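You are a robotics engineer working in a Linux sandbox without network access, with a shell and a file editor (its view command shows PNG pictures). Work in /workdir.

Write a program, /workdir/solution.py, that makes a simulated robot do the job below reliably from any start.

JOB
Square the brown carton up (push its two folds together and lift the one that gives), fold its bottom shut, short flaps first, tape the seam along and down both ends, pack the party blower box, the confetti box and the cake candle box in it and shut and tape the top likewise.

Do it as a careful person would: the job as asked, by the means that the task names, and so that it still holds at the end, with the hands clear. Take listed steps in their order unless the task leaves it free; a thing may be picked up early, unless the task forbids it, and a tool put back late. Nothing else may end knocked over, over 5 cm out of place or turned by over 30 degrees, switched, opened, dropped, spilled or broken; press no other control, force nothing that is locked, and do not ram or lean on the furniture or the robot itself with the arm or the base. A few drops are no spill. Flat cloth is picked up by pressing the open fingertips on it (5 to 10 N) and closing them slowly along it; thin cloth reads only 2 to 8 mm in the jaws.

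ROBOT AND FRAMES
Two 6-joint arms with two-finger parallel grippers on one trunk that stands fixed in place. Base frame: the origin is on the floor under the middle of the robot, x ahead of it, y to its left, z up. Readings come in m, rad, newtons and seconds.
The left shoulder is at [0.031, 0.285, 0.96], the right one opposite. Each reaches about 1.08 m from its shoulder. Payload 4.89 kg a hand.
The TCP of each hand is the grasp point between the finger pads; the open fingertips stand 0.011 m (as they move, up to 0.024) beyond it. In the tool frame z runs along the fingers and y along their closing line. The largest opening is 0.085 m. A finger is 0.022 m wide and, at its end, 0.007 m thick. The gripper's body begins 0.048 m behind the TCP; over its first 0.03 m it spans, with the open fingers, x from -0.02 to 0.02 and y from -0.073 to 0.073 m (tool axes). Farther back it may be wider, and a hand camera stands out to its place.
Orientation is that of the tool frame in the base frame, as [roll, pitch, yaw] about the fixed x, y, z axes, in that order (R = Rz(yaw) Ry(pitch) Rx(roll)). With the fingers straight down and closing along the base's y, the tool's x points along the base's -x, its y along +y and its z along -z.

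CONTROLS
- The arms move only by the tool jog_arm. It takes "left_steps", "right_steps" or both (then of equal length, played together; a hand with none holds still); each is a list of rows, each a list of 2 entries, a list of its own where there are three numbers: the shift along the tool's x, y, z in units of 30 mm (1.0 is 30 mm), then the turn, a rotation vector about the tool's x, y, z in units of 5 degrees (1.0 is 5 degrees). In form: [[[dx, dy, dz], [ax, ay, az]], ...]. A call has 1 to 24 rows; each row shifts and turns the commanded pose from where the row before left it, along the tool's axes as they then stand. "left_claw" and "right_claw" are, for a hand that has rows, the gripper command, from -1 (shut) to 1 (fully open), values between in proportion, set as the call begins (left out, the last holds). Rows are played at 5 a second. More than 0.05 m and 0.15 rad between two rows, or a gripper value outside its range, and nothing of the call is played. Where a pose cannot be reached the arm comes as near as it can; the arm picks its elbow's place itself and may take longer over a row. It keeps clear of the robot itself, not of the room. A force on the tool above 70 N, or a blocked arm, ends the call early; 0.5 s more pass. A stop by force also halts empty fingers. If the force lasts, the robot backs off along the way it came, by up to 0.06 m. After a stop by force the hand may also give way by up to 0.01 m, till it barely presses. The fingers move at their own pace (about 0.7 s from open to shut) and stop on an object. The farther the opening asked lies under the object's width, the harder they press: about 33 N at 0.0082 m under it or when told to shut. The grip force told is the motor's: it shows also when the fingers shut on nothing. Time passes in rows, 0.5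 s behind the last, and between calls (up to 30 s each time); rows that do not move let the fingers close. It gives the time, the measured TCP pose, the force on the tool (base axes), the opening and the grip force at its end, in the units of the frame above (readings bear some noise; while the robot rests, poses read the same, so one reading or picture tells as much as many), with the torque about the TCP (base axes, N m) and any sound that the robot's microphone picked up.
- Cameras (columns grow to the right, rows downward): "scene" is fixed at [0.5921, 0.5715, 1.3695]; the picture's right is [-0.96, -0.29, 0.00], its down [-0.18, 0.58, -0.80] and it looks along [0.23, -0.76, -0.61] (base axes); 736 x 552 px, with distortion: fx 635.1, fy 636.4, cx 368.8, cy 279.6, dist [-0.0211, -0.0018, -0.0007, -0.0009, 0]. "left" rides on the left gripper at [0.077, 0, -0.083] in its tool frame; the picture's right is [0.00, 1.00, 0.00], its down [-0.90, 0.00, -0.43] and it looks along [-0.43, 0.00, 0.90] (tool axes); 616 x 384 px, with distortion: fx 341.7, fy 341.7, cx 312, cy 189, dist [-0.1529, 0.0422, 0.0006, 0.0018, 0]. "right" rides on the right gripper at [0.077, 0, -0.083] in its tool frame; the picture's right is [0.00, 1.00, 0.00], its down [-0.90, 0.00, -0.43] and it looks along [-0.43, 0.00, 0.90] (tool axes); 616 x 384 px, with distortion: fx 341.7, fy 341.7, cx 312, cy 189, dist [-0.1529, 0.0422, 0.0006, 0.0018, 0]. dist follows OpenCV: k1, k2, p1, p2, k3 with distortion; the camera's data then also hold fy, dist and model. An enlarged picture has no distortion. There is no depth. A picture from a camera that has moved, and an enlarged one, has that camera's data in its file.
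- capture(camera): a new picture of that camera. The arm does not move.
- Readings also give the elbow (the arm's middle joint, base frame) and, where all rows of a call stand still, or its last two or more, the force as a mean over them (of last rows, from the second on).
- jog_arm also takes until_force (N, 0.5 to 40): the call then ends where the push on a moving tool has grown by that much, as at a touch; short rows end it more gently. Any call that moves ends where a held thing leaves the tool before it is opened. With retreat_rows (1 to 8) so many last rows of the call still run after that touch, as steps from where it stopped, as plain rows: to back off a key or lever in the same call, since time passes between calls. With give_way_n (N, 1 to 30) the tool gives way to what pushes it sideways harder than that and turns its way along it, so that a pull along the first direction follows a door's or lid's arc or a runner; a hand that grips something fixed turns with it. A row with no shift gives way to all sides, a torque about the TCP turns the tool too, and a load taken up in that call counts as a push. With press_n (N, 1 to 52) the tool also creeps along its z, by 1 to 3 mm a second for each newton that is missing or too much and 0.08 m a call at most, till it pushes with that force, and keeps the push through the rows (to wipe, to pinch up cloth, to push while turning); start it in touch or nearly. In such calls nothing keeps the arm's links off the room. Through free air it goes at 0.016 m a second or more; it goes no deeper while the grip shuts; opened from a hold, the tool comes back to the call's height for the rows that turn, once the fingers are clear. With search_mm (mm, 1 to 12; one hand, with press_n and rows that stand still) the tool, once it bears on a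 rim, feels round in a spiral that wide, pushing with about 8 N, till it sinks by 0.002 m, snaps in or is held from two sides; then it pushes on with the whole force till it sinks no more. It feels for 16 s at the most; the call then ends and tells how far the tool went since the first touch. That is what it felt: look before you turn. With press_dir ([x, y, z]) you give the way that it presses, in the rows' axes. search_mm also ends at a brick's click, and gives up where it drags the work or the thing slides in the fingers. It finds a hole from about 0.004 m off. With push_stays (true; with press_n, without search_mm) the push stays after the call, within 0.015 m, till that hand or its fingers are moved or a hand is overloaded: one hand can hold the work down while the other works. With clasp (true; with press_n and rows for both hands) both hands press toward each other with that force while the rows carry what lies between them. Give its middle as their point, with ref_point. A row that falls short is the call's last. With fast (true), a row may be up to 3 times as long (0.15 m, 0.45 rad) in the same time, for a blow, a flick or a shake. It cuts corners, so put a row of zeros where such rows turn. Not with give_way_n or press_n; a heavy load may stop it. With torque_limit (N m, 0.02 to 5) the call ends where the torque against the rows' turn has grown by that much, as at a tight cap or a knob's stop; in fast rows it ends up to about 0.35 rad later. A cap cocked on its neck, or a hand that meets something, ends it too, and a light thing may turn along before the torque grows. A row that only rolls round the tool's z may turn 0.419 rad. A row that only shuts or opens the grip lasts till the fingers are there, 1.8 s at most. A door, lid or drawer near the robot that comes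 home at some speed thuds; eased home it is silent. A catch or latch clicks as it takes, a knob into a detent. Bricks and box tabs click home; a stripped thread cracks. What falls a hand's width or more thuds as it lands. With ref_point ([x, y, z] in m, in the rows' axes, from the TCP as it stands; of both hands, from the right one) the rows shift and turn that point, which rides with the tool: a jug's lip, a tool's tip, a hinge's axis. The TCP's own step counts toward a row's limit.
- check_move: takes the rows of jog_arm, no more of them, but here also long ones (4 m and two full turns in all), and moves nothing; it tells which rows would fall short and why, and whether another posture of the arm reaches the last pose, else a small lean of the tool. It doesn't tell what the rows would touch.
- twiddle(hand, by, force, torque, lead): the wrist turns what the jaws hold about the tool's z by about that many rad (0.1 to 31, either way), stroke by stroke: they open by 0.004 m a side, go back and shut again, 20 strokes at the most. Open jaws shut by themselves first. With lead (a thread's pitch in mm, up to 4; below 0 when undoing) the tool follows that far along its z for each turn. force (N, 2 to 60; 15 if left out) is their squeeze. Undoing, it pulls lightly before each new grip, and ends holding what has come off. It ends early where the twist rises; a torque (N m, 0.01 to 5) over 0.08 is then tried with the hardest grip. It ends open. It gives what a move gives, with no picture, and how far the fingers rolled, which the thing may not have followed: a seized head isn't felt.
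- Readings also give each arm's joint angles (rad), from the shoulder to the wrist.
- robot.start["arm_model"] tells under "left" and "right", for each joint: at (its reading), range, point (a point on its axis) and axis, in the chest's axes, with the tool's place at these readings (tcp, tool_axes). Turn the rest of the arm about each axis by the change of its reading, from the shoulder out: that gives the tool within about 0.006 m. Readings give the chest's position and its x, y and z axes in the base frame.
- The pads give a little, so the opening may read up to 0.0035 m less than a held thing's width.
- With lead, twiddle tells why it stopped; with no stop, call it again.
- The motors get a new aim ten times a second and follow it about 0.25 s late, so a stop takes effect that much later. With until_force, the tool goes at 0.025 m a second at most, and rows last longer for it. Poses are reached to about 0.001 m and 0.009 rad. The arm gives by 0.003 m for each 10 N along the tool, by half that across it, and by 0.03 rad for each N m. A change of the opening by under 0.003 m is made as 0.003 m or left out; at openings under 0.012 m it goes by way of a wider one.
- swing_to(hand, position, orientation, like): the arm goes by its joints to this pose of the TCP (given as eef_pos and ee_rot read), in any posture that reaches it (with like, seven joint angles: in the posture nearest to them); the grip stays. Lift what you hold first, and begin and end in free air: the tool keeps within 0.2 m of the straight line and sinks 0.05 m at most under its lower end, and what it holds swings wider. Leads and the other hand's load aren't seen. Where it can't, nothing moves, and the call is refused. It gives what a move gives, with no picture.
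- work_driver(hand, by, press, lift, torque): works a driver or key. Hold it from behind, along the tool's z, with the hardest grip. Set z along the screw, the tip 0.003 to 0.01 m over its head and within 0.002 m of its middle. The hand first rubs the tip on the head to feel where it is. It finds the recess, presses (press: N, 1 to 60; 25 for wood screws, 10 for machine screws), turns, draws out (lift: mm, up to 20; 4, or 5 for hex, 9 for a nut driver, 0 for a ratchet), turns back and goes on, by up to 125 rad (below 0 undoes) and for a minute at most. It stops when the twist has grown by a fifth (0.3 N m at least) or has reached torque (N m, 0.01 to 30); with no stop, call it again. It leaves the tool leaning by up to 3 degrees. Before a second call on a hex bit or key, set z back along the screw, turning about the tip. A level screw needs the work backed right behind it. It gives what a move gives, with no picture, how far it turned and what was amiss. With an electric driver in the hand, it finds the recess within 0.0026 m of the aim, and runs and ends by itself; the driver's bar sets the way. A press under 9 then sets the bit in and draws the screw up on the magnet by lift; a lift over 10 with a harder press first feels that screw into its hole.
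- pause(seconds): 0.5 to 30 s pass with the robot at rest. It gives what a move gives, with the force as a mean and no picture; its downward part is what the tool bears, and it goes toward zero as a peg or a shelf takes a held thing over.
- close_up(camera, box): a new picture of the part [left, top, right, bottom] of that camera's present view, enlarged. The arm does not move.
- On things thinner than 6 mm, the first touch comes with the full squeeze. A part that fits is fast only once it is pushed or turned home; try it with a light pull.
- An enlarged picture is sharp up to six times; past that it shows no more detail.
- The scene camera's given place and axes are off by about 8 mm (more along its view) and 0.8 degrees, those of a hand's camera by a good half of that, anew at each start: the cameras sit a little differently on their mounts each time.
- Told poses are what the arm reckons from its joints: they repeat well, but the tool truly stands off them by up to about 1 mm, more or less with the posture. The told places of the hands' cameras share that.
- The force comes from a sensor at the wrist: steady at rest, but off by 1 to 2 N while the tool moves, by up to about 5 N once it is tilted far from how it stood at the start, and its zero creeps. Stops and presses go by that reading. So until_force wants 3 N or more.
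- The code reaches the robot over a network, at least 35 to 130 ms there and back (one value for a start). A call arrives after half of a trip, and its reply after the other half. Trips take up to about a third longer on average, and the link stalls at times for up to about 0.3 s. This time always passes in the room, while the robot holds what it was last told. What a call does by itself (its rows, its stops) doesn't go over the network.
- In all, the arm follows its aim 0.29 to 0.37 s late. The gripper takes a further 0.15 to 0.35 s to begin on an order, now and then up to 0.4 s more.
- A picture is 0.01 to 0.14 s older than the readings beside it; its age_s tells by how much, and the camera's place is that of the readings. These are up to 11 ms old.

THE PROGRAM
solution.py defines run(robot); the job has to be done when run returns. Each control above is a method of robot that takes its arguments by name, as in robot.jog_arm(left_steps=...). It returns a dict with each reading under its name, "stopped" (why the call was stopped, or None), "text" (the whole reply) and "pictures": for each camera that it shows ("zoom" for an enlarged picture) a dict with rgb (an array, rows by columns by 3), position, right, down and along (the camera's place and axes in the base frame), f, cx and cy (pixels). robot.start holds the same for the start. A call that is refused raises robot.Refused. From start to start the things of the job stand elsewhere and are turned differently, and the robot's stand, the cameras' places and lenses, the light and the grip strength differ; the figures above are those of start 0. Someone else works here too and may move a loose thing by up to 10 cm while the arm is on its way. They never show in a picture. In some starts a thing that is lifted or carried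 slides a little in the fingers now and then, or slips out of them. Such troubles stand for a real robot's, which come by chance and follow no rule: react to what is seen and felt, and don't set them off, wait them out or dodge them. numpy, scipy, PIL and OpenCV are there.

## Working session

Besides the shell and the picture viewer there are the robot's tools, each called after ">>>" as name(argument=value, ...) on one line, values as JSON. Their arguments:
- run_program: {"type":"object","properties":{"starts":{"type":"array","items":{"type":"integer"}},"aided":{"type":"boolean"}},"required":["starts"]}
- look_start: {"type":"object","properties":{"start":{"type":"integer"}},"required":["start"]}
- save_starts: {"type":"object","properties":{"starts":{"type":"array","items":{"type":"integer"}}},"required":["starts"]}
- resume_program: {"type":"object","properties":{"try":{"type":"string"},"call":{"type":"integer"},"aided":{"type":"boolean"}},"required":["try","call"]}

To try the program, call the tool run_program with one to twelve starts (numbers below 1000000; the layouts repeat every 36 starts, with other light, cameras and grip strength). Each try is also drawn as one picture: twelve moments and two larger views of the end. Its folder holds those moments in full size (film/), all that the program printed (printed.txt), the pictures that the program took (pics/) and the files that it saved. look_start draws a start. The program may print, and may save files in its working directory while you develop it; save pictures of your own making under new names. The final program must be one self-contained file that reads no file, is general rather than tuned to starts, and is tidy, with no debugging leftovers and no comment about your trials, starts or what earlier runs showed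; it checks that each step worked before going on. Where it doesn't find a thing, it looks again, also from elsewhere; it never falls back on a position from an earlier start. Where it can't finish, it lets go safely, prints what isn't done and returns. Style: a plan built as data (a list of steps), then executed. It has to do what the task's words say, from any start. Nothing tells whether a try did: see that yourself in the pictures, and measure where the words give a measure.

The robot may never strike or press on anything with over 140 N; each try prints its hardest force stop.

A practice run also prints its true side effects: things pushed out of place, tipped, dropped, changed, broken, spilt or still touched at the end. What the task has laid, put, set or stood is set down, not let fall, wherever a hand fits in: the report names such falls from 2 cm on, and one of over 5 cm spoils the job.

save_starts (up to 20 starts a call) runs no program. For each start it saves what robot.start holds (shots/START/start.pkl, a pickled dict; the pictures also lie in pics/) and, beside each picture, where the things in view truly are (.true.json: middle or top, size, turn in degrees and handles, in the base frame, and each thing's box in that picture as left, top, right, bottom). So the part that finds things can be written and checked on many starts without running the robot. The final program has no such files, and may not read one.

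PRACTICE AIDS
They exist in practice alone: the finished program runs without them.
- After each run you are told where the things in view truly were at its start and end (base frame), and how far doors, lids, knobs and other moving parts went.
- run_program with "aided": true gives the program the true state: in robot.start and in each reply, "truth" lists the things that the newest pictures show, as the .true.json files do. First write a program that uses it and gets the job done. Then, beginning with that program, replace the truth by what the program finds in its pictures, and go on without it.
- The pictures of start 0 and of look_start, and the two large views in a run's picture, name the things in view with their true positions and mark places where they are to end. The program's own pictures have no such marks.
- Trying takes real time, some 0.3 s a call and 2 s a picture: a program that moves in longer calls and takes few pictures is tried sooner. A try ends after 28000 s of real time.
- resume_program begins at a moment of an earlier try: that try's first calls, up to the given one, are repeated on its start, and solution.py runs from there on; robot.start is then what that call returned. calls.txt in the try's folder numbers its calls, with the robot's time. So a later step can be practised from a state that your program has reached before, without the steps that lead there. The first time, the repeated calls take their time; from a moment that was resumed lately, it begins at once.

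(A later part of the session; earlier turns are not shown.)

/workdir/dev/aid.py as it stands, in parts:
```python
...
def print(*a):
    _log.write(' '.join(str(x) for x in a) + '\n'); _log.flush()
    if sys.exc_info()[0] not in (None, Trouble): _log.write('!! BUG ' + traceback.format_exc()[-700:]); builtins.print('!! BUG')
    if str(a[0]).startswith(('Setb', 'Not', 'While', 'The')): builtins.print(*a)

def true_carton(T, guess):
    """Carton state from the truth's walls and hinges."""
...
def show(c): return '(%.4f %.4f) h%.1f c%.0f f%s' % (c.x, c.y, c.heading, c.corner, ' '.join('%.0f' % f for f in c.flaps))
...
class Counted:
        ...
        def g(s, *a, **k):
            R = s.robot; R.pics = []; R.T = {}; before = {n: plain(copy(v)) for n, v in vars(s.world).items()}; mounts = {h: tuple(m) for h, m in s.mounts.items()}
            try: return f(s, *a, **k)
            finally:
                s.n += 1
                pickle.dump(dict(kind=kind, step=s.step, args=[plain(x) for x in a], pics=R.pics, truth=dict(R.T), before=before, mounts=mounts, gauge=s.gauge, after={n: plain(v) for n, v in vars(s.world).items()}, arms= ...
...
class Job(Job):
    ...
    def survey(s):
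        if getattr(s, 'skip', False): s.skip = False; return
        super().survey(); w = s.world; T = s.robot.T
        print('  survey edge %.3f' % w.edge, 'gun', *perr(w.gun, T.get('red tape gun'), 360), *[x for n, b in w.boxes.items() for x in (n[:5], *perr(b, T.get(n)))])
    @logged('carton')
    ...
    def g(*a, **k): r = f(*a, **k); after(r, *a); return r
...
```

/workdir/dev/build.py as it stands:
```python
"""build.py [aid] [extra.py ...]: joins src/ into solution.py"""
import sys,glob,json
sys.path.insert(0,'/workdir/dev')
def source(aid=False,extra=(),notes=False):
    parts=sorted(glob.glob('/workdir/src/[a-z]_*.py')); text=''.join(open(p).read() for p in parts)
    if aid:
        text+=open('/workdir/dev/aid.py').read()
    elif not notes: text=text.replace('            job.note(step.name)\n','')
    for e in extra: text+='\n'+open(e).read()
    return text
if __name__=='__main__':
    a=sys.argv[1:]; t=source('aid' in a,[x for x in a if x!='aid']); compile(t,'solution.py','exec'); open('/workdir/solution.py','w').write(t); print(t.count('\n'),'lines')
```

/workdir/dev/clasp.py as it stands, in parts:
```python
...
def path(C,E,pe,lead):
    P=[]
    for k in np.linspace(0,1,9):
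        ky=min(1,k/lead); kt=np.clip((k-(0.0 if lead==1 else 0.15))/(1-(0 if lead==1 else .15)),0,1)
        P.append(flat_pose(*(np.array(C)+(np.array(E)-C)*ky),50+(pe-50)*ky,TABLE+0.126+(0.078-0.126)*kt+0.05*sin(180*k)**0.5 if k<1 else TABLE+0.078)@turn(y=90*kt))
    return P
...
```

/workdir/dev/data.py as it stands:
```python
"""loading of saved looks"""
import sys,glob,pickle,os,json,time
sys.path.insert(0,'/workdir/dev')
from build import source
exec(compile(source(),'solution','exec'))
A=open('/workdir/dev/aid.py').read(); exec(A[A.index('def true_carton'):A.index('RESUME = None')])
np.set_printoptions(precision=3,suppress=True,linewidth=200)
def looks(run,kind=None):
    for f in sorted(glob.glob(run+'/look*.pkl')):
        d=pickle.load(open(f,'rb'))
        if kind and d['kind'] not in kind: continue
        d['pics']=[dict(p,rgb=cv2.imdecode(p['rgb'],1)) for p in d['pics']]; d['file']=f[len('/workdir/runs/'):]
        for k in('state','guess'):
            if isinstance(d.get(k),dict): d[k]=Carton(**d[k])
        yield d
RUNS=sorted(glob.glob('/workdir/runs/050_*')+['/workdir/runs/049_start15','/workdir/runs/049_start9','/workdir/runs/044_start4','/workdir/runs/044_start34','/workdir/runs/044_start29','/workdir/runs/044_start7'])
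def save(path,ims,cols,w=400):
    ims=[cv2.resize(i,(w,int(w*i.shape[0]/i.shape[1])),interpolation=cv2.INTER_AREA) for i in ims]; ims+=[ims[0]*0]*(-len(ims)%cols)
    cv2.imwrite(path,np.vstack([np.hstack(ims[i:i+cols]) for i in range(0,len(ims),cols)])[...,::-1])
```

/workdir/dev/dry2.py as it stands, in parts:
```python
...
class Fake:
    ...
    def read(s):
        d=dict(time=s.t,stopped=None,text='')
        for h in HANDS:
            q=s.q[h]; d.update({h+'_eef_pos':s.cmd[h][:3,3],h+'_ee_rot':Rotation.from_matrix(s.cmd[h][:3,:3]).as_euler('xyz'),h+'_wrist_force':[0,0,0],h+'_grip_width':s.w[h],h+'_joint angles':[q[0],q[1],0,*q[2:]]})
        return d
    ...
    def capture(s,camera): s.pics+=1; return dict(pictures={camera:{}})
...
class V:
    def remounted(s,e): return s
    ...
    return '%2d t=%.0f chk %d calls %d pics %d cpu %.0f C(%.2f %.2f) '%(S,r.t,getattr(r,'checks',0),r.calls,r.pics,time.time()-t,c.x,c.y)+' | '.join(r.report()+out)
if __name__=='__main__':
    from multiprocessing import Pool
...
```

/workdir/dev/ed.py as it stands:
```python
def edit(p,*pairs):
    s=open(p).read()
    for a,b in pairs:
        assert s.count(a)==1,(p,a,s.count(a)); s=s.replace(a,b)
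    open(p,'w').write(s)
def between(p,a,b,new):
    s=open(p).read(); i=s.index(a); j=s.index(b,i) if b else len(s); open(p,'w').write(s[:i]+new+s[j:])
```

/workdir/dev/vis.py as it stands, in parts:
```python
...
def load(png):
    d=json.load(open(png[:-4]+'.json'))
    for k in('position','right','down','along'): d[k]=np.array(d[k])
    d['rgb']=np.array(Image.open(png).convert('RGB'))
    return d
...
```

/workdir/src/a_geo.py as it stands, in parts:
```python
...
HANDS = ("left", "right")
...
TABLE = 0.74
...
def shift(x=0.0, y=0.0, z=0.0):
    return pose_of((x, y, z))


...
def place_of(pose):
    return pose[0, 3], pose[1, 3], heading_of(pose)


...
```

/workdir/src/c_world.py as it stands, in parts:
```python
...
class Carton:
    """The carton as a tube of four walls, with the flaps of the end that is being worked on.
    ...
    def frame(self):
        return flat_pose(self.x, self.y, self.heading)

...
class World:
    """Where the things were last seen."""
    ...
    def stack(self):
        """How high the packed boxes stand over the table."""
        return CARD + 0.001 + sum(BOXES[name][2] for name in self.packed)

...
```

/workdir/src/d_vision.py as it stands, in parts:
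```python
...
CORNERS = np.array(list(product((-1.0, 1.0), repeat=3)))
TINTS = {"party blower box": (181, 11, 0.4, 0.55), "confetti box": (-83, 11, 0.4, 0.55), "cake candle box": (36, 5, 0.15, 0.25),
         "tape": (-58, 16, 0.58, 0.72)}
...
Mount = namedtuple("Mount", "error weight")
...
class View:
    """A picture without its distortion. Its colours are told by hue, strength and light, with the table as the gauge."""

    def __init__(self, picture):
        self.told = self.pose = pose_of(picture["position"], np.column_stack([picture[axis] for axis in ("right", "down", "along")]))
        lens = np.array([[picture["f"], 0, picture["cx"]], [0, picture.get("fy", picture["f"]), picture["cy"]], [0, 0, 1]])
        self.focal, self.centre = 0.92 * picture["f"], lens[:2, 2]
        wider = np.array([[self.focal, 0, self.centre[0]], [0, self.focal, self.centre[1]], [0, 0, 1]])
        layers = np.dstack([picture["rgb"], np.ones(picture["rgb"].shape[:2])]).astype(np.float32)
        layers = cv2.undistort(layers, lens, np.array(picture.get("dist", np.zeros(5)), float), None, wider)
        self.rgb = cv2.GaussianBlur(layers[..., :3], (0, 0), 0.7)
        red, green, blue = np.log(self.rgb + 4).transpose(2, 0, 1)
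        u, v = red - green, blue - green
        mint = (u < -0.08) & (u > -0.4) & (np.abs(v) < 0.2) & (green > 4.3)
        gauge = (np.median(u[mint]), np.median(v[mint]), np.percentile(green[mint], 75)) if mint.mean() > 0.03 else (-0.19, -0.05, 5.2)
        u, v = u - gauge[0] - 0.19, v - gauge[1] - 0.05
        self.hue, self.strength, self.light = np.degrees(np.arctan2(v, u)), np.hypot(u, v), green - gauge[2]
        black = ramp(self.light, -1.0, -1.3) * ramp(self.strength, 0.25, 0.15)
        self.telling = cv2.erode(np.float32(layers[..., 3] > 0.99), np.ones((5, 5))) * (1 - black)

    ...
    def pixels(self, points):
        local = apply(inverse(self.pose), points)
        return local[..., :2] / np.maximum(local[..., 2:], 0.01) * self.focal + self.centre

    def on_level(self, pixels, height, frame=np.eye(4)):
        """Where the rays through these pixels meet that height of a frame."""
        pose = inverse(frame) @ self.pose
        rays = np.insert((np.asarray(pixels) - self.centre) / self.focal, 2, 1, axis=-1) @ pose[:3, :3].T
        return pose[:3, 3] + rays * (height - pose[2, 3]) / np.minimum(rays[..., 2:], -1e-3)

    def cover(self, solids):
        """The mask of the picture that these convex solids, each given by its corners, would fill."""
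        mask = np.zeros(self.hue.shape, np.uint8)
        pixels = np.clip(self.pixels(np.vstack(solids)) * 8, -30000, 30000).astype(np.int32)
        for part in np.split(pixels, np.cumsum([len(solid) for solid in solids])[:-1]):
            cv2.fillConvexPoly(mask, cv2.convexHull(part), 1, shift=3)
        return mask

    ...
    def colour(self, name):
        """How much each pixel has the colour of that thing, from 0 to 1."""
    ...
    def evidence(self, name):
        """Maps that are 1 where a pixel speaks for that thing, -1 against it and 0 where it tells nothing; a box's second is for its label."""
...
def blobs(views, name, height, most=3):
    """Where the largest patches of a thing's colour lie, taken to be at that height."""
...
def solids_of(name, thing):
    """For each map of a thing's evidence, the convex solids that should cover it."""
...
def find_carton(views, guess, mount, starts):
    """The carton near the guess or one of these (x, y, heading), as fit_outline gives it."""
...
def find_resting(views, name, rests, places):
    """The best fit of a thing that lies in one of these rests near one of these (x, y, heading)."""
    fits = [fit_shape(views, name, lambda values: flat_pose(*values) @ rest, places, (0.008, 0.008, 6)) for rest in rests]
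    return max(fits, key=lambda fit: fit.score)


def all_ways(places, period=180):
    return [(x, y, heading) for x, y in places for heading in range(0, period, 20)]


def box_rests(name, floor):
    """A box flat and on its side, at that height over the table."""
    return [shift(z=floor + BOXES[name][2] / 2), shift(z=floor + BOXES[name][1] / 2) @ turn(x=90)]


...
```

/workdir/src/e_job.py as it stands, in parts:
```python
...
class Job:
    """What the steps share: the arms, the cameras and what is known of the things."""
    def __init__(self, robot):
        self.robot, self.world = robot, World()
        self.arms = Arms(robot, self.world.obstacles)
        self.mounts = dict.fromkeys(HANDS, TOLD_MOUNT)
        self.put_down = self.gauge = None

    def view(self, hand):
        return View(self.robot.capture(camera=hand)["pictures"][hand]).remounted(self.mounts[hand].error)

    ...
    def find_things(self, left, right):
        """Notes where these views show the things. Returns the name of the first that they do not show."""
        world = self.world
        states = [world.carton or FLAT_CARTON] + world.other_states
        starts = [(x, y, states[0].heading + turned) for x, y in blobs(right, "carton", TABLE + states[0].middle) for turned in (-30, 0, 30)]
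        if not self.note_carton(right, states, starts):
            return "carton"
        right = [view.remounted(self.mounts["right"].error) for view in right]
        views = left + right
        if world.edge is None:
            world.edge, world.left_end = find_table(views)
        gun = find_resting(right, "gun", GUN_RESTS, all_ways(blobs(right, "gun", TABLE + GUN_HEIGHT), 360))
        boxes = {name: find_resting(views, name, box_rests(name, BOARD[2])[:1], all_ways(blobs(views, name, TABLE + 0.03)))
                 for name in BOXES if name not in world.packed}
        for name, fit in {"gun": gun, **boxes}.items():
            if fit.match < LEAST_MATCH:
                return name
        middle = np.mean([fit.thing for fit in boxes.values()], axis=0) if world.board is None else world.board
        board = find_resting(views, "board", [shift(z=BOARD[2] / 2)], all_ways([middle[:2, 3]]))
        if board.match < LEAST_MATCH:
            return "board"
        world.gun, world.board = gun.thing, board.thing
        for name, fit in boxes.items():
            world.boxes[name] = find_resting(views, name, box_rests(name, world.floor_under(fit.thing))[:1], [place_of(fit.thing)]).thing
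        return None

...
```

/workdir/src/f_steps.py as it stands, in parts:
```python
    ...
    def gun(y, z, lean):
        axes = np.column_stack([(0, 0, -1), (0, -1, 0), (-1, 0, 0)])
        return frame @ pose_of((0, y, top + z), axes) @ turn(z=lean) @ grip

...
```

```bash
cd /workdir; cut -c1-190 runs/052_start1010/log.txt | head -40; echo; cut -c1-190 runs/052_start1008/log.txt | sed -n 5,18p; echo;  cut -c1-190 runs/052_start1013/log.txt | sed -n 5,18p; echo;  cut -c1-190 runs/052_start1031/log.txt | sed -n 5,20p
```

```text
  carton (0.8144 -0.2442) h-10.7 c2 f-2 1 1 1 L shares 0.79 moved [ 14. -44.] err [-0.  1. -0.  0. -2.  1.  1.  1.]
  survey edge 0.628 gun [ 0.9 -6.3  0.  -1. ]  party [-0.6 -1.   0.5 -0.5]  confe [-1.2 -0.   0.   0.9]  cake  [-1.6  1.   0.   0.2] 
# lay the flat carton ready t=35 call 18
  carton (0.7821 -0.2481) h0.2 c2 f-4 2 1 0 L shares 0.85 moved [2. 2.] err [-0. -0.  0.  0. -4.  1.  1.  0.]
# square the carton up t=73 call 37
  carton (0.7822 -0.3106) h-0.3 c42 f-4 2 3 1 L shares 0.83 moved [-0.  0.] err [-1.  0. -0.  0. -4.  2.  3.  1.]
# stand it up, bottom on top t=124 call 59
   take the flap 0.0036 40.1 [-1.7  0.3 -5.3]
  carton (0.7275 -0.2000) h50.0 c42 f-4 2 3 1  shares 0.53 0.14 moved [-0.  0.] err [ 10.  11.   0. -10.  -4.   2.   3.   1.]
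  carton (0.7275 -0.2000) h50.0 c42 f-4 2 3 1  shares 0.55 0.19 moved [-0.  0.] err [ 10.  11.   0. -10.  -4.   2.   3.   1.]
Setback while trying to stand it up, bottom on top: the carton is not as it should be.
  carton (0.7293 -0.2150) h49.4 c53 f-1 2 1 -0  shares 0.79 0.20 moved [-10. -11.] err [-1. -0. -0.  0. -1.  1.  1. -0.]
   low match cake candle box 0.00
Setback while trying to stand it up, bottom on top: there is no place to look from.
  carton (0.7296 -0.2147) h49.4 c53 f-1 2 2 -0  shares 0.80 moved [ 0. -0.] err [-0. -0. -0.  0. -1.  1.  2. -0.]
  survey edge 0.628 gun [ 2.9 -7.1  0.  -1.4]  party [-1.  -1.   0.5 -2. ]  confe [-2.  -0.1  0.   0.5]  cake  [-2.1  0.4  0.   0.2] 
# stand it up, bottom on top t=254 call 120
# make it stay square t=254 call 120
   take the flap 0.0036 40.2 [0.1 0.4 0.8]
Setback while trying to make it stay square: a hand has met something on its way in.
  carton (0.7350 -0.2171) h48.9 c53 f-0 1 2 -0  shares 0.77 moved [ 2. -6.] err [-0. -1. -0.  0. -0.  1.  1. -0.]
   low match cake candle box 0.00
Setback while trying to stand it up, bottom on top: there is no place to look from.
  carton (0.7349 -0.2170) h48.9 c53 f-0 1 2 -0  shares 0.81 moved [-0.  0.] err [-0. -0. -0.  0. -0.  1.  1. -0.]
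   low match cake candle box 0.01
Setback while trying to stand it up, bottom on top: there is no place to look from.
  carton (0.7350 -0.2170) h49.0 c53 f-0 1 2 -0  shares 0.78 moved [ 0. -0.] err [-0. -1. -0.  0. -0.  1.  1. -0.]
   low match cake candle box 0.00
Setback while trying to stand it up, bottom on top: there is no place to look from.
  carton (0.7353 -0.2171) h48.9 c53 f-0 1 2 -0  shares 0.76 moved [ 0. -0.] err [-0. -1. -0.  0. -0.  1.  1. -0.]
   low match cake candle box 0.01
Setback while trying to stand it up, bottom on top: there is no place to look from.
Not done: stand it up, bottom on top; make it stay square; fold the bottom's short flaps; fold the bottom's long flaps; tape the bottom; put the tape gun back after the bottom; check the bot

# square the carton up t=77 call 36
  carton (0.7780 -0.3479) h-0.6 c42 f-2 2 2 -0 L shares 0.82 moved [-0.  0.] err [-1. -0. -0. -0. -2.  1.  2. -0.]
# stand it up, bottom on top t=131 call 58
   take the flap 0.0036 19.9 [ 1.2 -2.1 -0.8]
  carton (0.7475 -0.2352) h50.5 c54 f-1 2 4 -0  shares 0.83 0.29 moved [-16. -36.] err [-0. -0. -0.  1. -1.  2.  3. -0.]
Setback while trying to stand it up, bottom on top: the carton does not stand at the work place.
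  carton (0.7475 -0.2359) h50.6 c53 f-0 0 2 1  shares 0.81 moved [-0. -0.] err [-1. -1. -0.  0. -0.  0.  1.  1.]
  survey edge 0.630 gun [-4.2 -9.5  0.  -2.8]  party [ 0.9 -1.6  0.5 -0.2]  confe [ 0.2 -0.5  0.  -0.1]  cake  [ 0.1  0.1  0.  -0.6] 
# stand it up, bottom on top t=206 call 90
   take the flap 0.0036 20.0 [0.3 0.1 0.8]
  carton (0.7284 -0.1990) h49.2 c53 f0 2 2 0  shares 0.84 0.85 moved [-0.  2.] err [-1.  1. -1.  1.  0.  2.  2.  0.]
# make it stay square t=243 call 102
   take the flap 0.0036 19.7 [0.1 0.3 1. ]
   check 114 left hand would fall short: row 4, 5, 6, 7, 8 (row 4: the arm would meet the other arm; short by 0.0

# square the carton up t=74 call 34
  carton (0.7819 -0.2681) h-0.1 c42 f-2 2 0 -3 L shares 0.83 moved [-0.  6.] err [-1.  3. -0. -0. -2.  2.  0. -3.]
# stand it up, bottom on top t=121 call 55
   take the flap 0.0036 18.8 [-0.5 -0.9 -1.9]
  carton (0.7977 -0.2308) h50.7 c54 f-1 3 3 -1  shares 0.86 0.30 moved [-11. -35.] err [ 2.  1. -0.  1. -1.  2.  3. -1.]
Setback while trying to stand it up, bottom on top: the carton does not stand at the work place.
  carton (0.7973 -0.2315) h50.7 c53 f-1 1 1 1  shares 0.76 moved [-1. -0.] err [ 1.  1. -0.  0. -1.  1.  1.  1.]
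  survey edge 0.678 gun [1.4 0.9 0.  0.5]  party [-5.4  0.1  0.5  1.1]  confe [-4.8 -1.1  0.  -1. ]  cake  [-6.5 -1.   0.   0.1] 
# stand it up, bottom on top t=193 call 87
   take the flap 0.0036 18.6 [-0.1 -0.4  0.4]
  carton (0.7780 -0.1988) h49.9 c53 f-0 1 1 0  shares 0.85 0.85 moved [1. 0.] err [ 1.  2. -0.  1. -0.  1.  1.  0.]
# make it stay square t=228 call 99
   take the flap 0.0036 18.3 [-0.3 -0.4  0.6]
  carton (0.7756 -0.1931) h49.9 c86 f-1 1 0 -0  shares 0.88 moved [3. 5.] err [ 1.  2. -0.  0. -1.  1.  1. -0.]

# square the carton up t=73 call 38
  carton (0.7814 -0.3421) h0.0 c42 f-5 1 3 -3 L shares 0.78 moved [-0.  0.] err [-1. -2.  0. -0. -5.  1.  3. -3.]
# stand it up, bottom on top t=122 call 59
   take the flap 0.0036 32.7 [ 1.2 -4.   1.7]
  carton (0.7288 -0.2162) h49.7 c53 f-3 1 2 -0  shares 0.88 0.27 moved [-12. -11.] err [-2. -2. -0.  0. -3.  1.  2. -0.]
# make it stay square t=154 call 71
   take the flap 0.0036 32.0 [-0.1 -0.1  0.8]
Setback while trying to make it stay square: a hand has met something on its way in.
  carton (0.7348 -0.2200) h49.2 c54 f-0 1 2 -1  shares 0.81 moved [ 1. -7.] err [-1. -1. -0.  0. -0.  1.  1. -1.]
  survey edge 0.628 gun [-1.9 -5.6  0.  -1. ]  party [-3.2  3.   0.5  1.6]  confe [-2.   2.   0.  -0.6]  cake  [-2.6  2.7  0.   1.2] 
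# stand it up, bottom on top t=222 call 101
# make it stay square t=222 call 101
   take the flap 0.0036 32.2 [ 0.2 -0.1  0.7]
  carton (0.7329 -0.2188) h49.9 c87 f-1 0 0 -0  shares 0.90 moved [-0.  2.] err [-2. -1.  0. -0. -1. -0.  1. -0.]
# fold the bottom's short flaps t=274 call 119
  carton (0.7293 -0.2171) h48.9 c88 f-1 87 0 94  shares 0.87 moved [-1.  4.] err [-1. -1. -0. -0. -0.  2.  1.  1.]
```

View /workdir/runs/052_start1010/film.png

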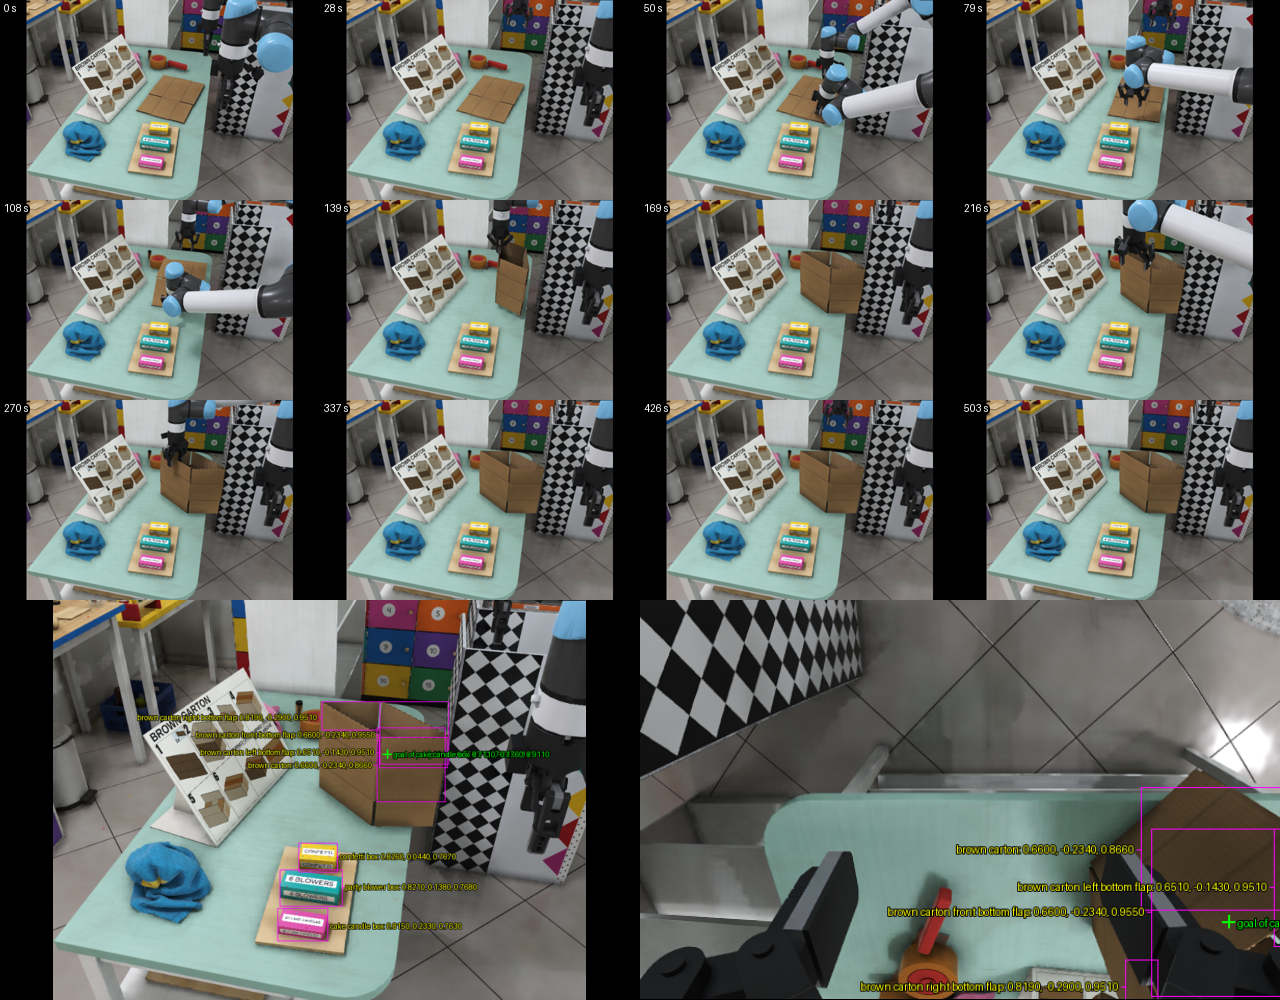

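```bash
cd /workdir; export OMP_NUM_THREADS=1 OPENBLAS_NUM_THREADS=1; cat >> dev/data.py <<'E'
def views_of(d,hand=None): return [View(p).remounted(d['mounts'][p['camera']][0]) for p in d['pics'] if hand in(None,p['camera'])]
def drawn(v,solids,base=None,c=(0,255,255)):
    im=np.uint8(np.clip(v.rgb if base is None else base,0,255)).copy()
    for s in solids: cv2.polylines(im,[cv2.convexHull(np.int32(np.clip(v.pixels(s),-3000,3000)*8))],True,c,1,cv2.LINE_AA,3)
    return im
def look_n(run,n):
    d=pickle.load(open('/workdir/runs/%s/look%02d.pkl'%(run,n),'rb')); d['pics']=[dict(p,rgb=cv2.imdecode(p['rgb'],1)) for p in d['pics']]; return d
E
cat > /tmp/a.py <<'E'
exec(open('/workdir/dev/data.py').read())
d=look_n('052_start1010',4); print(d['kind'],d['step']); V=views_of(d); g=Carton(**d['args'][0]); m=Mount(*d['mounts']['right'])
ims=[]
for vs in (V[:2],V[2:]):
    c,m2,s=find_carton(vs,g,m,()); print(show(c),s,show(true_carton(d['truth'],c)))
    ims+=[drawn(v.remounted(m2.error),solids_of('carton',c)[0]) for v in vs]
ims+=[np.uint8(np.dstack([127+127*v.evidence('carton')[0]]*3)) for v in V]
d=look_n('052_start1010',5); V=views_of(d); print(len(V)); n='cake candle box'
print(d['truth'][n]['centre'],np.round(blobs(V[:7],n,TABLE+.03),2))
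ims+=[np.uint8(v.rgb*(0.5+0.5*v.colour(n)[...,None])+np.dstack([0*v.hue,255*v.colour(n)*0.5,0*v.hue])*0) for v in V[:7]]
save('/workdir/v/a.png',ims,4,400)
E
python3 /tmp/a.py
```

```text
carton stand it up, bottom on top
(0.7300 -0.2163) h49.1 c53 f-3 3 3 -0 0.5324675324675324 (0.7295 -0.2142) h49.7 c52 f0 0 -0 -0
(0.7303 -0.2150) h49.3 c53 f-4 2 4 -1 0.547945205479452 (0.7295 -0.2142) h49.7 c52 f0 0 -0 -0
9
[0.815, 0.233, 0.763] [[ 0.8   0.24]
 [ 0.81  0.23]
 [ 0.45 -0.14]
 [ 0.81  0.24]
 [ 0.78  0.23]
 [ 1.15 -0.55]
 [ 0.41 -0.41]]
```

View /workdir/v/a.png

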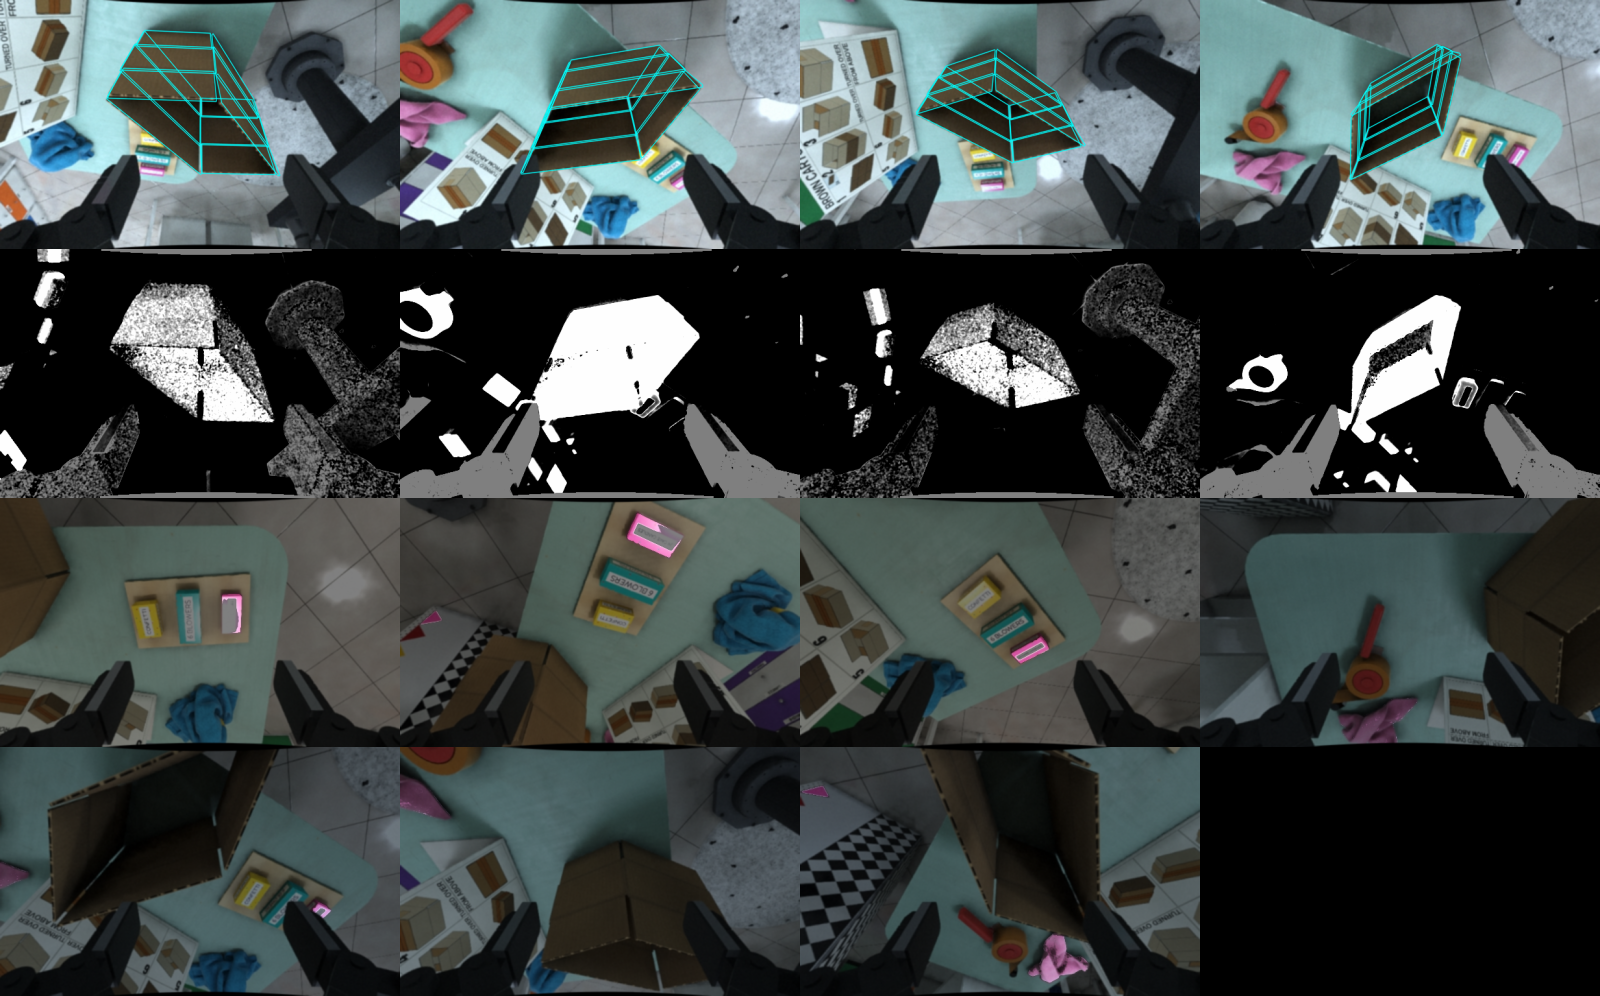

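```bash
cd /workdir; export OMP_NUM_THREADS=1 OPENBLAS_NUM_THREADS=1; cat > /tmp/a.py <<'E'
exec(open('/workdir/dev/data.py').read())
out={}
for run in sorted(glob.glob('/workdir/runs/052_*')):
    rows={'left':[],'right':[]}
    for d in looks(run):
        for p in d['pics']:
            v=View(p); r,g,b=np.log(v.rgb+4).transpose(2,0,1); u,w=r-g,b-g
            px=np.stack(np.meshgrid(np.arange(0,616,4),np.arange(0,384,4)),-1); P=v.on_level(px,TABLE); u,w,g=u[::4,::4],w[::4,::4],g[::4,::4]
            mint=(u<-0.08)&(u>-0.4)&(np.abs(w)<0.2)&(g>4.3)
            on=(P[...,0]>0.69)&(P[...,0]<0.98)&(P[...,1]>-0.6)&(P[...,1]<0.24)&(u+w<-0.12)&(u>-0.45)&(np.abs(w)<0.22)&(g>4.2)
            if on.sum()<30: rows[p['camera']].append([np.nan]*7); continue
            rows[p['camera']].append((np.median(u[on]),np.median(w[on]),np.percentile(g[on],75),np.median(u[mint]) if mint.any() else 0,np.median(w[mint]) if mint.any() else 0,on.mean(),mint.mean()))
    for h,r in rows.items():
        r=np.array(r); bad=np.hypot(r[:,0]-r[:,3],r[:,1]-r[:,4])>0.03
        print(run[-4:],h[0],len(r),'none',np.isnan(r[:,0]).sum(),'u',np.nanpercentile(r[:,0],[0,10,50,90,100]).round(2),'v',np.nanpercentile(r[:,1],[0,10,50,90,100]).round(2),'g',np.nanpercentile(r[:,2],[0,50,100]).round(2),'old off',bad.sum())
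E
python3 /tmp/a.py
```

```text
1008 l 6 none 0 u [-0.24 -0.24 -0.24 -0.24 -0.23] v [0.02 0.02 0.02 0.02 0.02] g [5.3  5.35 5.44] old off 0
1008 r 62 none 0 u [-0.21 -0.21 -0.2  -0.19 -0.19] v [-0.04 -0.04 -0.03 -0.02 -0.02] g [5.11 5.24 5.35] old off 4
1009 l 12 none 0 u [-0.19 -0.19 -0.18 -0.17 -0.17] v [-0.09 -0.08 -0.07 -0.06 -0.06] g [5.21 5.28 5.38] old off 1
1009 r 68 none 0 u [-0.2  -0.18 -0.17 -0.16 -0.16] v [-0.08 -0.08 -0.07 -0.06 -0.06] g [4.65 4.9  5.  ] old off 11
1010 l 31 none 0 u [-0.19 -0.19 -0.19 -0.19 -0.18] v [-0.08 -0.08 -0.08 -0.08 -0.07] g [5.19 5.3  5.39] old off 0
1010 r 36 none 0 u [-0.28 -0.28 -0.27 -0.26 -0.26] v [0.   0.   0.01 0.01 0.01] g [5.2  5.31 5.43] old off 11
1011 l 18 none 0 u [-0.16 -0.16 -0.16 -0.15 -0.15] v [-0.07 -0.07 -0.07 -0.07 -0.07] g [5.25 5.35 5.48] old off 0
1011 r 52 none 0 u [-0.17 -0.17 -0.16 -0.15 -0.15] v [-0.06 -0.06 -0.06 -0.05 -0.05] g [5.21 5.33 5.48] old off 8
1013 l 27 none 0 u [-0.18 -0.18 -0.18 -0.17 -0.17] v [-0.11 -0.11 -0.1  -0.1  -0.1 ] g [5.17 5.23 5.31] old off 0
1013 r 66 none 0 u [-0.22 -0.18 -0.17 -0.16 -0.15] v [-0.15 -0.11 -0.11 -0.1  -0.1 ] g [4.93 5.19 5.37] old off 6
1014 l 3 none 0 u [-0.17 -0.17 -0.17 -0.16 -0.16] v [-0.06 -0.06 -0.06 -0.05 -0.05] g [5.16 5.16 5.21] old off 0
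1014 r 56 none 0 u [-0.2  -0.19 -0.17 -0.17 -0.17] v [-0.05 -0.05 -0.04 -0.04 -0.03] g [5.16 5.31 5.46] old off 2
1016 l 24 none 0 u [-0.18 -0.17 -0.17 -0.16 -0.15] v [-0.09 -0.08 -0.08 -0.08 -0.08] g [5.17 5.22 5.25] old off 0
1016 r 76 none 0 u [-0.24 -0.2  -0.19 -0.19 -0.17] v [-0.13 -0.1  -0.09 -0.09 -0.08] g [4.99 5.13 5.34] old off 4
1018 l 3 none 0 u [-0.19 -0.19 -0.19 -0.18 -0.18] v [-0.05 -0.05 -0.05 -0.04 -0.04] g [5.22 5.27 5.31] old off 0
1018 r 56 none 0 u [-0.18 -0.18 -0.17 -0.16 -0.16] v [-0.05 -0.04 -0.03 -0.03 -0.03] g [5.18 5.35 5.46] old off 6
1019 l 3 none 0 u [-0.19 -0.19 -0.19 -0.19 -0.19] v [-0.03 -0.03 -0.03 -0.03 -0.03] g [5.18 5.22 5.31] old off 0
1019 r 56 none 0 u [-0.18 -0.18 -0.17 -0.16 -0.16] v [-0.07 -0.07 -0.06 -0.06 -0.06] g [5.19 5.28 5.39] old off 6
1020 l 18 none 0 u [-0.15 -0.13 -0.13 -0.11 -0.11] v [-0.1  -0.08 -0.08 -0.07 -0.07] g [5.21 5.35 5.43] old off 0
1020 r 92 none 0 u [-0.19 -0.18 -0.17 -0.16 -0.16] v [-0.06 -0.05 -0.04 -0.04 -0.04] g [5.19 5.3  5.37] old off 20
1023 l 11 none 0 u [-0.19 -0.19 -0.18 -0.16 -0.16] v [-0.05 -0.05 -0.05 -0.04 -0.04] g [5.2  5.27 5.38] old off 0
1023 r 64 none 0 u [-0.23 -0.2  -0.19 -0.19 -0.19] v [-0.09 -0.05 -0.04 -0.04 -0.03] g [5.02 5.24 5.37] old off 4
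1031 l 21 none 0 u [-0.19 -0.19 -0.19 -0.18 -0.18] v [-0.05 -0.05 -0.05 -0.05 -0.05] g [5.09 5.15 5.27] old off 0
1031 r 45 none 0 u [-0.23 -0.22 -0.22 -0.21 -0.21] v [-0.03 -0.03 -0.02 -0.02 -0.01] g [5.26 5.34 5.43] old off 1
```

```bash
cd /workdir; export OMP_NUM_THREADS=1 OPENBLAS_NUM_THREADS=1; cat > /tmp/e.py <<'E'
import sys; sys.path.insert(0,'/workdir/dev')
from ed import *
edit('src/d_vision.py',('''    """A picture without its distortion. Its colours are told by hue, strength and light, with the table as the gauge."""

    def __init__(self, picture):''','''    """A picture without its distortion. Its colours are told by hue, strength and light.

    The table is the gauge for them: its colour here is added to the swatches, those of this camera's earlier pictures.
    """

    def __init__(self, picture, swatches):'''),
('''        mint = (u < -0.08) & (u > -0.4) & (np.abs(v) < 0.2) & (green > 4.3)
        gauge = (np.median(u[mint]), np.median(v[mint]), np.percentile(green[mint], 75)) if mint.mean() > 0.03 else (-0.19, -0.05, 5.2)
        u, v = u - gauge[0] - 0.19, v - gauge[1] - 0.05
''','''        mint = (u + v < -0.13) & (u > -0.42) & (np.abs(v) < 0.22) & (green > 4.2) & (self.cover([TABLE_MIDDLE]) > 0)
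        if mint.mean() > 0.02:
            swatches.append((np.median(u[mint]), np.median(v[mint]), np.percentile(green[mint], 75)))
        gauge = np.median(swatches or [MINT], axis=0)
        u, v = u - gauge[0] + MINT[0], v - gauge[1] + MINT[1]
'''),
('mask = np.zeros(self.hue.shape, np.uint8)','mask = np.zeros(self.rgb.shape[:2], np.uint8)'),
('''TINTS = {''','''TABLE_MIDDLE = CORNERS * (0.15, 0.42, 0) + (0.84, -0.18, TABLE)
# The table's colour as the logarithms of red to green, of blue to green and of green; the things' by hue and strength.
MINT = (-0.19, -0.05, 5.25)
TINTS = {'''))
edit('src/e_job.py',('''        return View(self.robot.capture(camera=hand)["pictures"][hand]).remounted(self.mounts[hand].error)''','''        picture = self.robot.capture(camera=hand)["pictures"][hand]
        return View(picture, self.swatches[hand]).remounted(self.mounts[hand].error)'''),
('''        self.put_down = self.gauge = None''','''        self.swatches = {hand: [] for hand in HANDS}
        self.put_down = self.gauge = None'''))
edit('dev/data.py',("[View(p).remounted(","[View(p,SW.setdefault((d['run'],p['camera']),[])).remounted("),("def views_of","SW={}\ndef views_of"),
("d['file']=f[len('/workdir/runs/'):]","d['file']=f[len('/workdir/runs/'):]; d['run']=run"),("for p in d['pics']]; return d","for p in d['pics']]; d['run']=run; return d"))
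E
python3 /tmp/e.py; cat > dev/revis.py <<'E'
"""revis.py RUNGLOB [kinds]: replays the saved looks through the present vision code"""
exec(open('/workdir/dev/data.py').read())
from types import SimpleNamespace
def world_at(s):
    w=World(); vars(w).update({k:copy(v) for k,v in s.items()}); w.carton=w.carton and Carton(**w.carton); w.other_states=[Carton(**c) for c in w.other_states]; return w
def cerr(c,T):
    t=true_carton(T,c)
    return None if t is None else np.r_[1000*np.linalg.norm(c.frame[:2,3]-t.frame[:2,3]),abs(c.heading-t.heading),abs(c.corner-t.corner),np.abs(np.subtract(c.flaps,t.flaps))]
def one(run):
    out=[]; shares=[]; wrong=[]; errs=[]; matches=[]
    import builtins; globals()['print']=lambda *a:None
    for d in looks(run):
        V=views_of(d); tag=d['file'][-10:-4]+' '+d['step'][:22]
        if d['kind'] not in KINDS: continue
        j=Job.__new__(Job); j.world=world_at(d['before']); j.mounts={h:Mount(*m) for h,m in d['mounts'].items()}
        if d['kind']=='carton':
            R=[v for v,p in zip(V,d['pics'])][:2]; F=[find_carton(R,Carton(**a),j.mounts['right'],()) for a in d['args']]; c,_,s=max(F,key=lambda f:f[2]); shares.append(s); e=cerr(c,d['truth'])
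            wrong+=sorted(f[2] for f in F)[:-1] if len(F)>1 and F[0][0].flaps!=F[1][0].flaps and 'stand' not in tag else []
            if e is not None: errs.append(e)
            if s<0.65 or e is not None and (e>[5,2,3,8,15,8,15]).any(): out.append('   %s share %.2f err %s'%(tag,s,e if e is None else e.round()))
        if d['kind']=='survey' and len(V)>=7:
            fits=[]; old=globals()['find_resting']; globals()['find_resting']=lambda v,n,*a:(fits.append((n,old(v,n,*a))),fits[-1][1])[1]
            miss=j.find_things([v for v,p in zip(V,d['pics'][:7]) if p['camera']=='left'],[v for v,p in zip(V,d['pics'][:7]) if p['camera']=='right']); globals()['find_resting']=old
            matches+=[f.match for n,f in fits]; w=j.world; T=d['truth']; bad=[]
            if not miss:
                e=cerr(w.carton,T)
                if e is not None and (e>[5,2,3,8,15,8,15]).any(): bad.append(('carton',e.round()))
                for n,b in [*w.boxes.items(),('red tape gun',w.gun@shift(-0.1415,0.05))]:
                    if n in T and np.linalg.norm(b[:2,3]-T[n]['centre'][:2])>0.012: bad.append((n[:8],np.round(1000*(b[:3,3]-T[n]['centre'])),T[n]['tilt']))
            if miss or bad or min(f.match for n,f in fits)<0.35: out.append('   %s miss %s %s matches %s'%(tag,miss,bad,[(n[:4],round(f.match,2)) for n,f in fits if f.match<0.35]))
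    return '\n'.join(['%s share min %.2f med %.2f wrong max %.2f maxerr %s match min %.2f'%(run[-13:],min(shares or [0]),np.median(shares or [0]),max(wrong or [0]),np.max(errs or [[0]],0).round(),min(matches or [0]))]+out)
if __name__=='__main__':
    KINDS=sys.argv[2:] or ('carton','survey')
    from multiprocessing import Pool
    import builtins
    with Pool(2) as P:
        for l in P.imap(one,sorted(glob.glob('/workdir/runs/'+sys.argv[1]))): builtins.print(l,flush=True)
E
time python3 dev/revis.py '052_*'
```

```text
052_start1008 share min 0.67 med 0.82 wrong max 0.75 maxerr [3. 1. 1. 5. 5. 5. 6.] match min 0.41
052_start1009 share min 0.71 med 0.82 wrong max 0.81 maxerr [3. 0. 1. 4. 6. 4. 4.] match min 0.37
   look23 pack the confetti box miss None [('carton', array([  1.,   0.,   0.,   3., 100.,   0.,   1.]))] matches []
052_start1010 share min 0.79 med 0.85 wrong max 0.00 maxerr [2. 0. 1. 4. 2. 4. 2.] match min 0.00
   look05 stand it up, bottom on miss cake candle box [] matches [('cake', 0.0)]
   look08 make it stay square miss cake candle box [] matches [('cake', 0.0)]
   look09 make it stay square miss cake candle box [] matches [('cake', 0.0)]
052_start1011 share min 0.83 med 0.88 wrong max 0.00 maxerr [1. 0. 1. 4. 4. 1. 4.] match min 0.44
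   look11 tape the bottom miss None [('carton', array([ 1.,  0.,  0.,  0.,  4.,  0., 37.]))] matches []
   look15 tape the bottom miss None [('carton', array([ 1.,  0.,  0.,  0.,  4.,  0., 34.]))] matches []
   look20 tape the bottom miss None [('carton', array([ 1.,  0.,  0.,  0.,  3.,  0., 32.])), ('red tape', array([ 18.,   1., -20.]), 90)] matches []
   look23 tape the bottom miss None [('carton', array([ 1.,  0.,  0.,  0.,  1.,  0., 33.]))] matches []
   look24 tape the bottom miss None [('carton', array([ 1.,  0.,  0.,  1.,  7.,  0., 31.]))] matches []
052_start1013 share min 0.77 med 0.85 wrong max 0.56 maxerr [3. 0. 1. 7. 2. 4. 3.] match min 0.34
   look01  miss None [] matches [('part', 0.35), ('part', 0.35)]
   look27 spread the long flaps miss None [] matches [('part', 0.34), ('part', 0.34)]
052_start1014 share min 0.71 med 0.82 wrong max 0.74 maxerr [3. 0. 1. 5. 5. 7. 4.] match min 0.48
052_start1016 share min 0.69 med 0.82 wrong max 0.80 maxerr [3. 0. 1. 3. 5. 5. 6.] match min 0.48
052_start1018 share min 0.79 med 0.85 wrong max 0.80 maxerr [3. 0. 1. 5. 5. 2. 5.] match min 0.50
052_start1019 share min 0.63 med 0.79 wrong max 0.70 maxerr [4. 1. 1. 5. 6. 8. 3.] match min 0.46
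   look20 pack the party blower  share 0.63 err [2. 0. 1. 1. 1. 5. 2.]
052_start1020 share min 0.76 med 0.84 wrong max 0.89 maxerr [3. 0. 1. 5. 6. 3. 5.] match min 0.24
   look01  miss None [] matches [('cake', 0.33), ('cake', 0.33)]
   look19 pack the party blower  miss None [('carton', array([  3.,   0.,   0.,   2., 106.,   0.,   1.]))] matches [('cake', 0.24), ('cake', 0.24)]
052_start1023 share min 0.72 med 0.84 wrong max 0.79 maxerr [3. 0. 1. 4. 6. 3. 5.] match min 0.44
052_start1031 share min 0.77 med 0.87 wrong max 0.00 maxerr [3. 0. 0. 5. 2. 3. 3.] match min 0.39
real	3m3.897s
user	5m32.955s
sys	0m0.787s
```

```bash
cd /workdir; export OMP_NUM_THREADS=1 OPENBLAS_NUM_THREADS=1; cat > /tmp/a.py <<'E'
exec(open('/workdir/dev/data.py').read())
for k in range(1,5): views_of(look_n('052_start1010',k))
d=look_n('052_start1010',5); V=views_of(d)[:7]; n='cake candle box'
for b in blobs(V,n,TABLE+.03):
    f=find_resting(V,n,box_rests(n,.011)[:1],all_ways([b])); print(b,np.round(place_of(f.thing),2),round(f.score),round(f.match,2))
f=find_resting(V,n,box_rests(n,.011)[:1],all_ways(blobs(V,n,TABLE+.03))); print(np.round(place_of(f.thing),2),f.score)
print([int(np.sum(v.evidence(n)[0]*v.cover(solids_of(n,f.thing)[0]))) for v in V],[int(np.sum(v.evidence(n)[1]*v.cover(solids_of(n,f.thing)[1]))) for v in V])
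for v in V:
    m=v.colour(n)>.5; print(m.sum(), np.percentile(v.hue[m],[10,50,90]).round() if m.any() else 0, np.percentile(v.strength[m],[10,50,90]).round(2) if m.any() else 0)
save('/workdir/v/a.png',[drawn(v,solids_of(n,f.thing)[0]) for v in V],4,300)
E
python3 /tmp/a.py
```

```text
[0.799 0.244] [   0.82    0.23 -177.25] 1718 0.4
[0.805 0.227] [0.82 0.23 2.62] 1757 0.4
[ 0.454 -0.137] [  0.42  -0.15 152.  ] 260 0.0
[0.811 0.238] [   0.82    0.23 -178.62] 1724 0.41
[0.782 0.235] [0.82 0.23 3.  ] 1755 0.4
[ 0.415 -0.412] [  0.38  -0.41 143.  ] 342 0.0
[  0.42  -0.15 152.  ] 260.4318809872493
[0, 313, 0, 0, 0, 0, 0] [0, -53, 0, 0, 0, 0, 0]
524 [32. 36. 41.] [0.34 0.45 1.07]
1915 [33. 36. 38.] [0.38 0.72 1.16]
843 [32. 35. 36.] [0.37 0.97 1.12]
48 [30. 31. 33.] [0.21 0.26 0.59]
356 [31. 34. 36.] [0.25 0.48 1.02]
51 [30. 32. 38.] [0.22 0.31 0.38]
458 [32. 34. 35.] [0.28 0.97 1.25]
```

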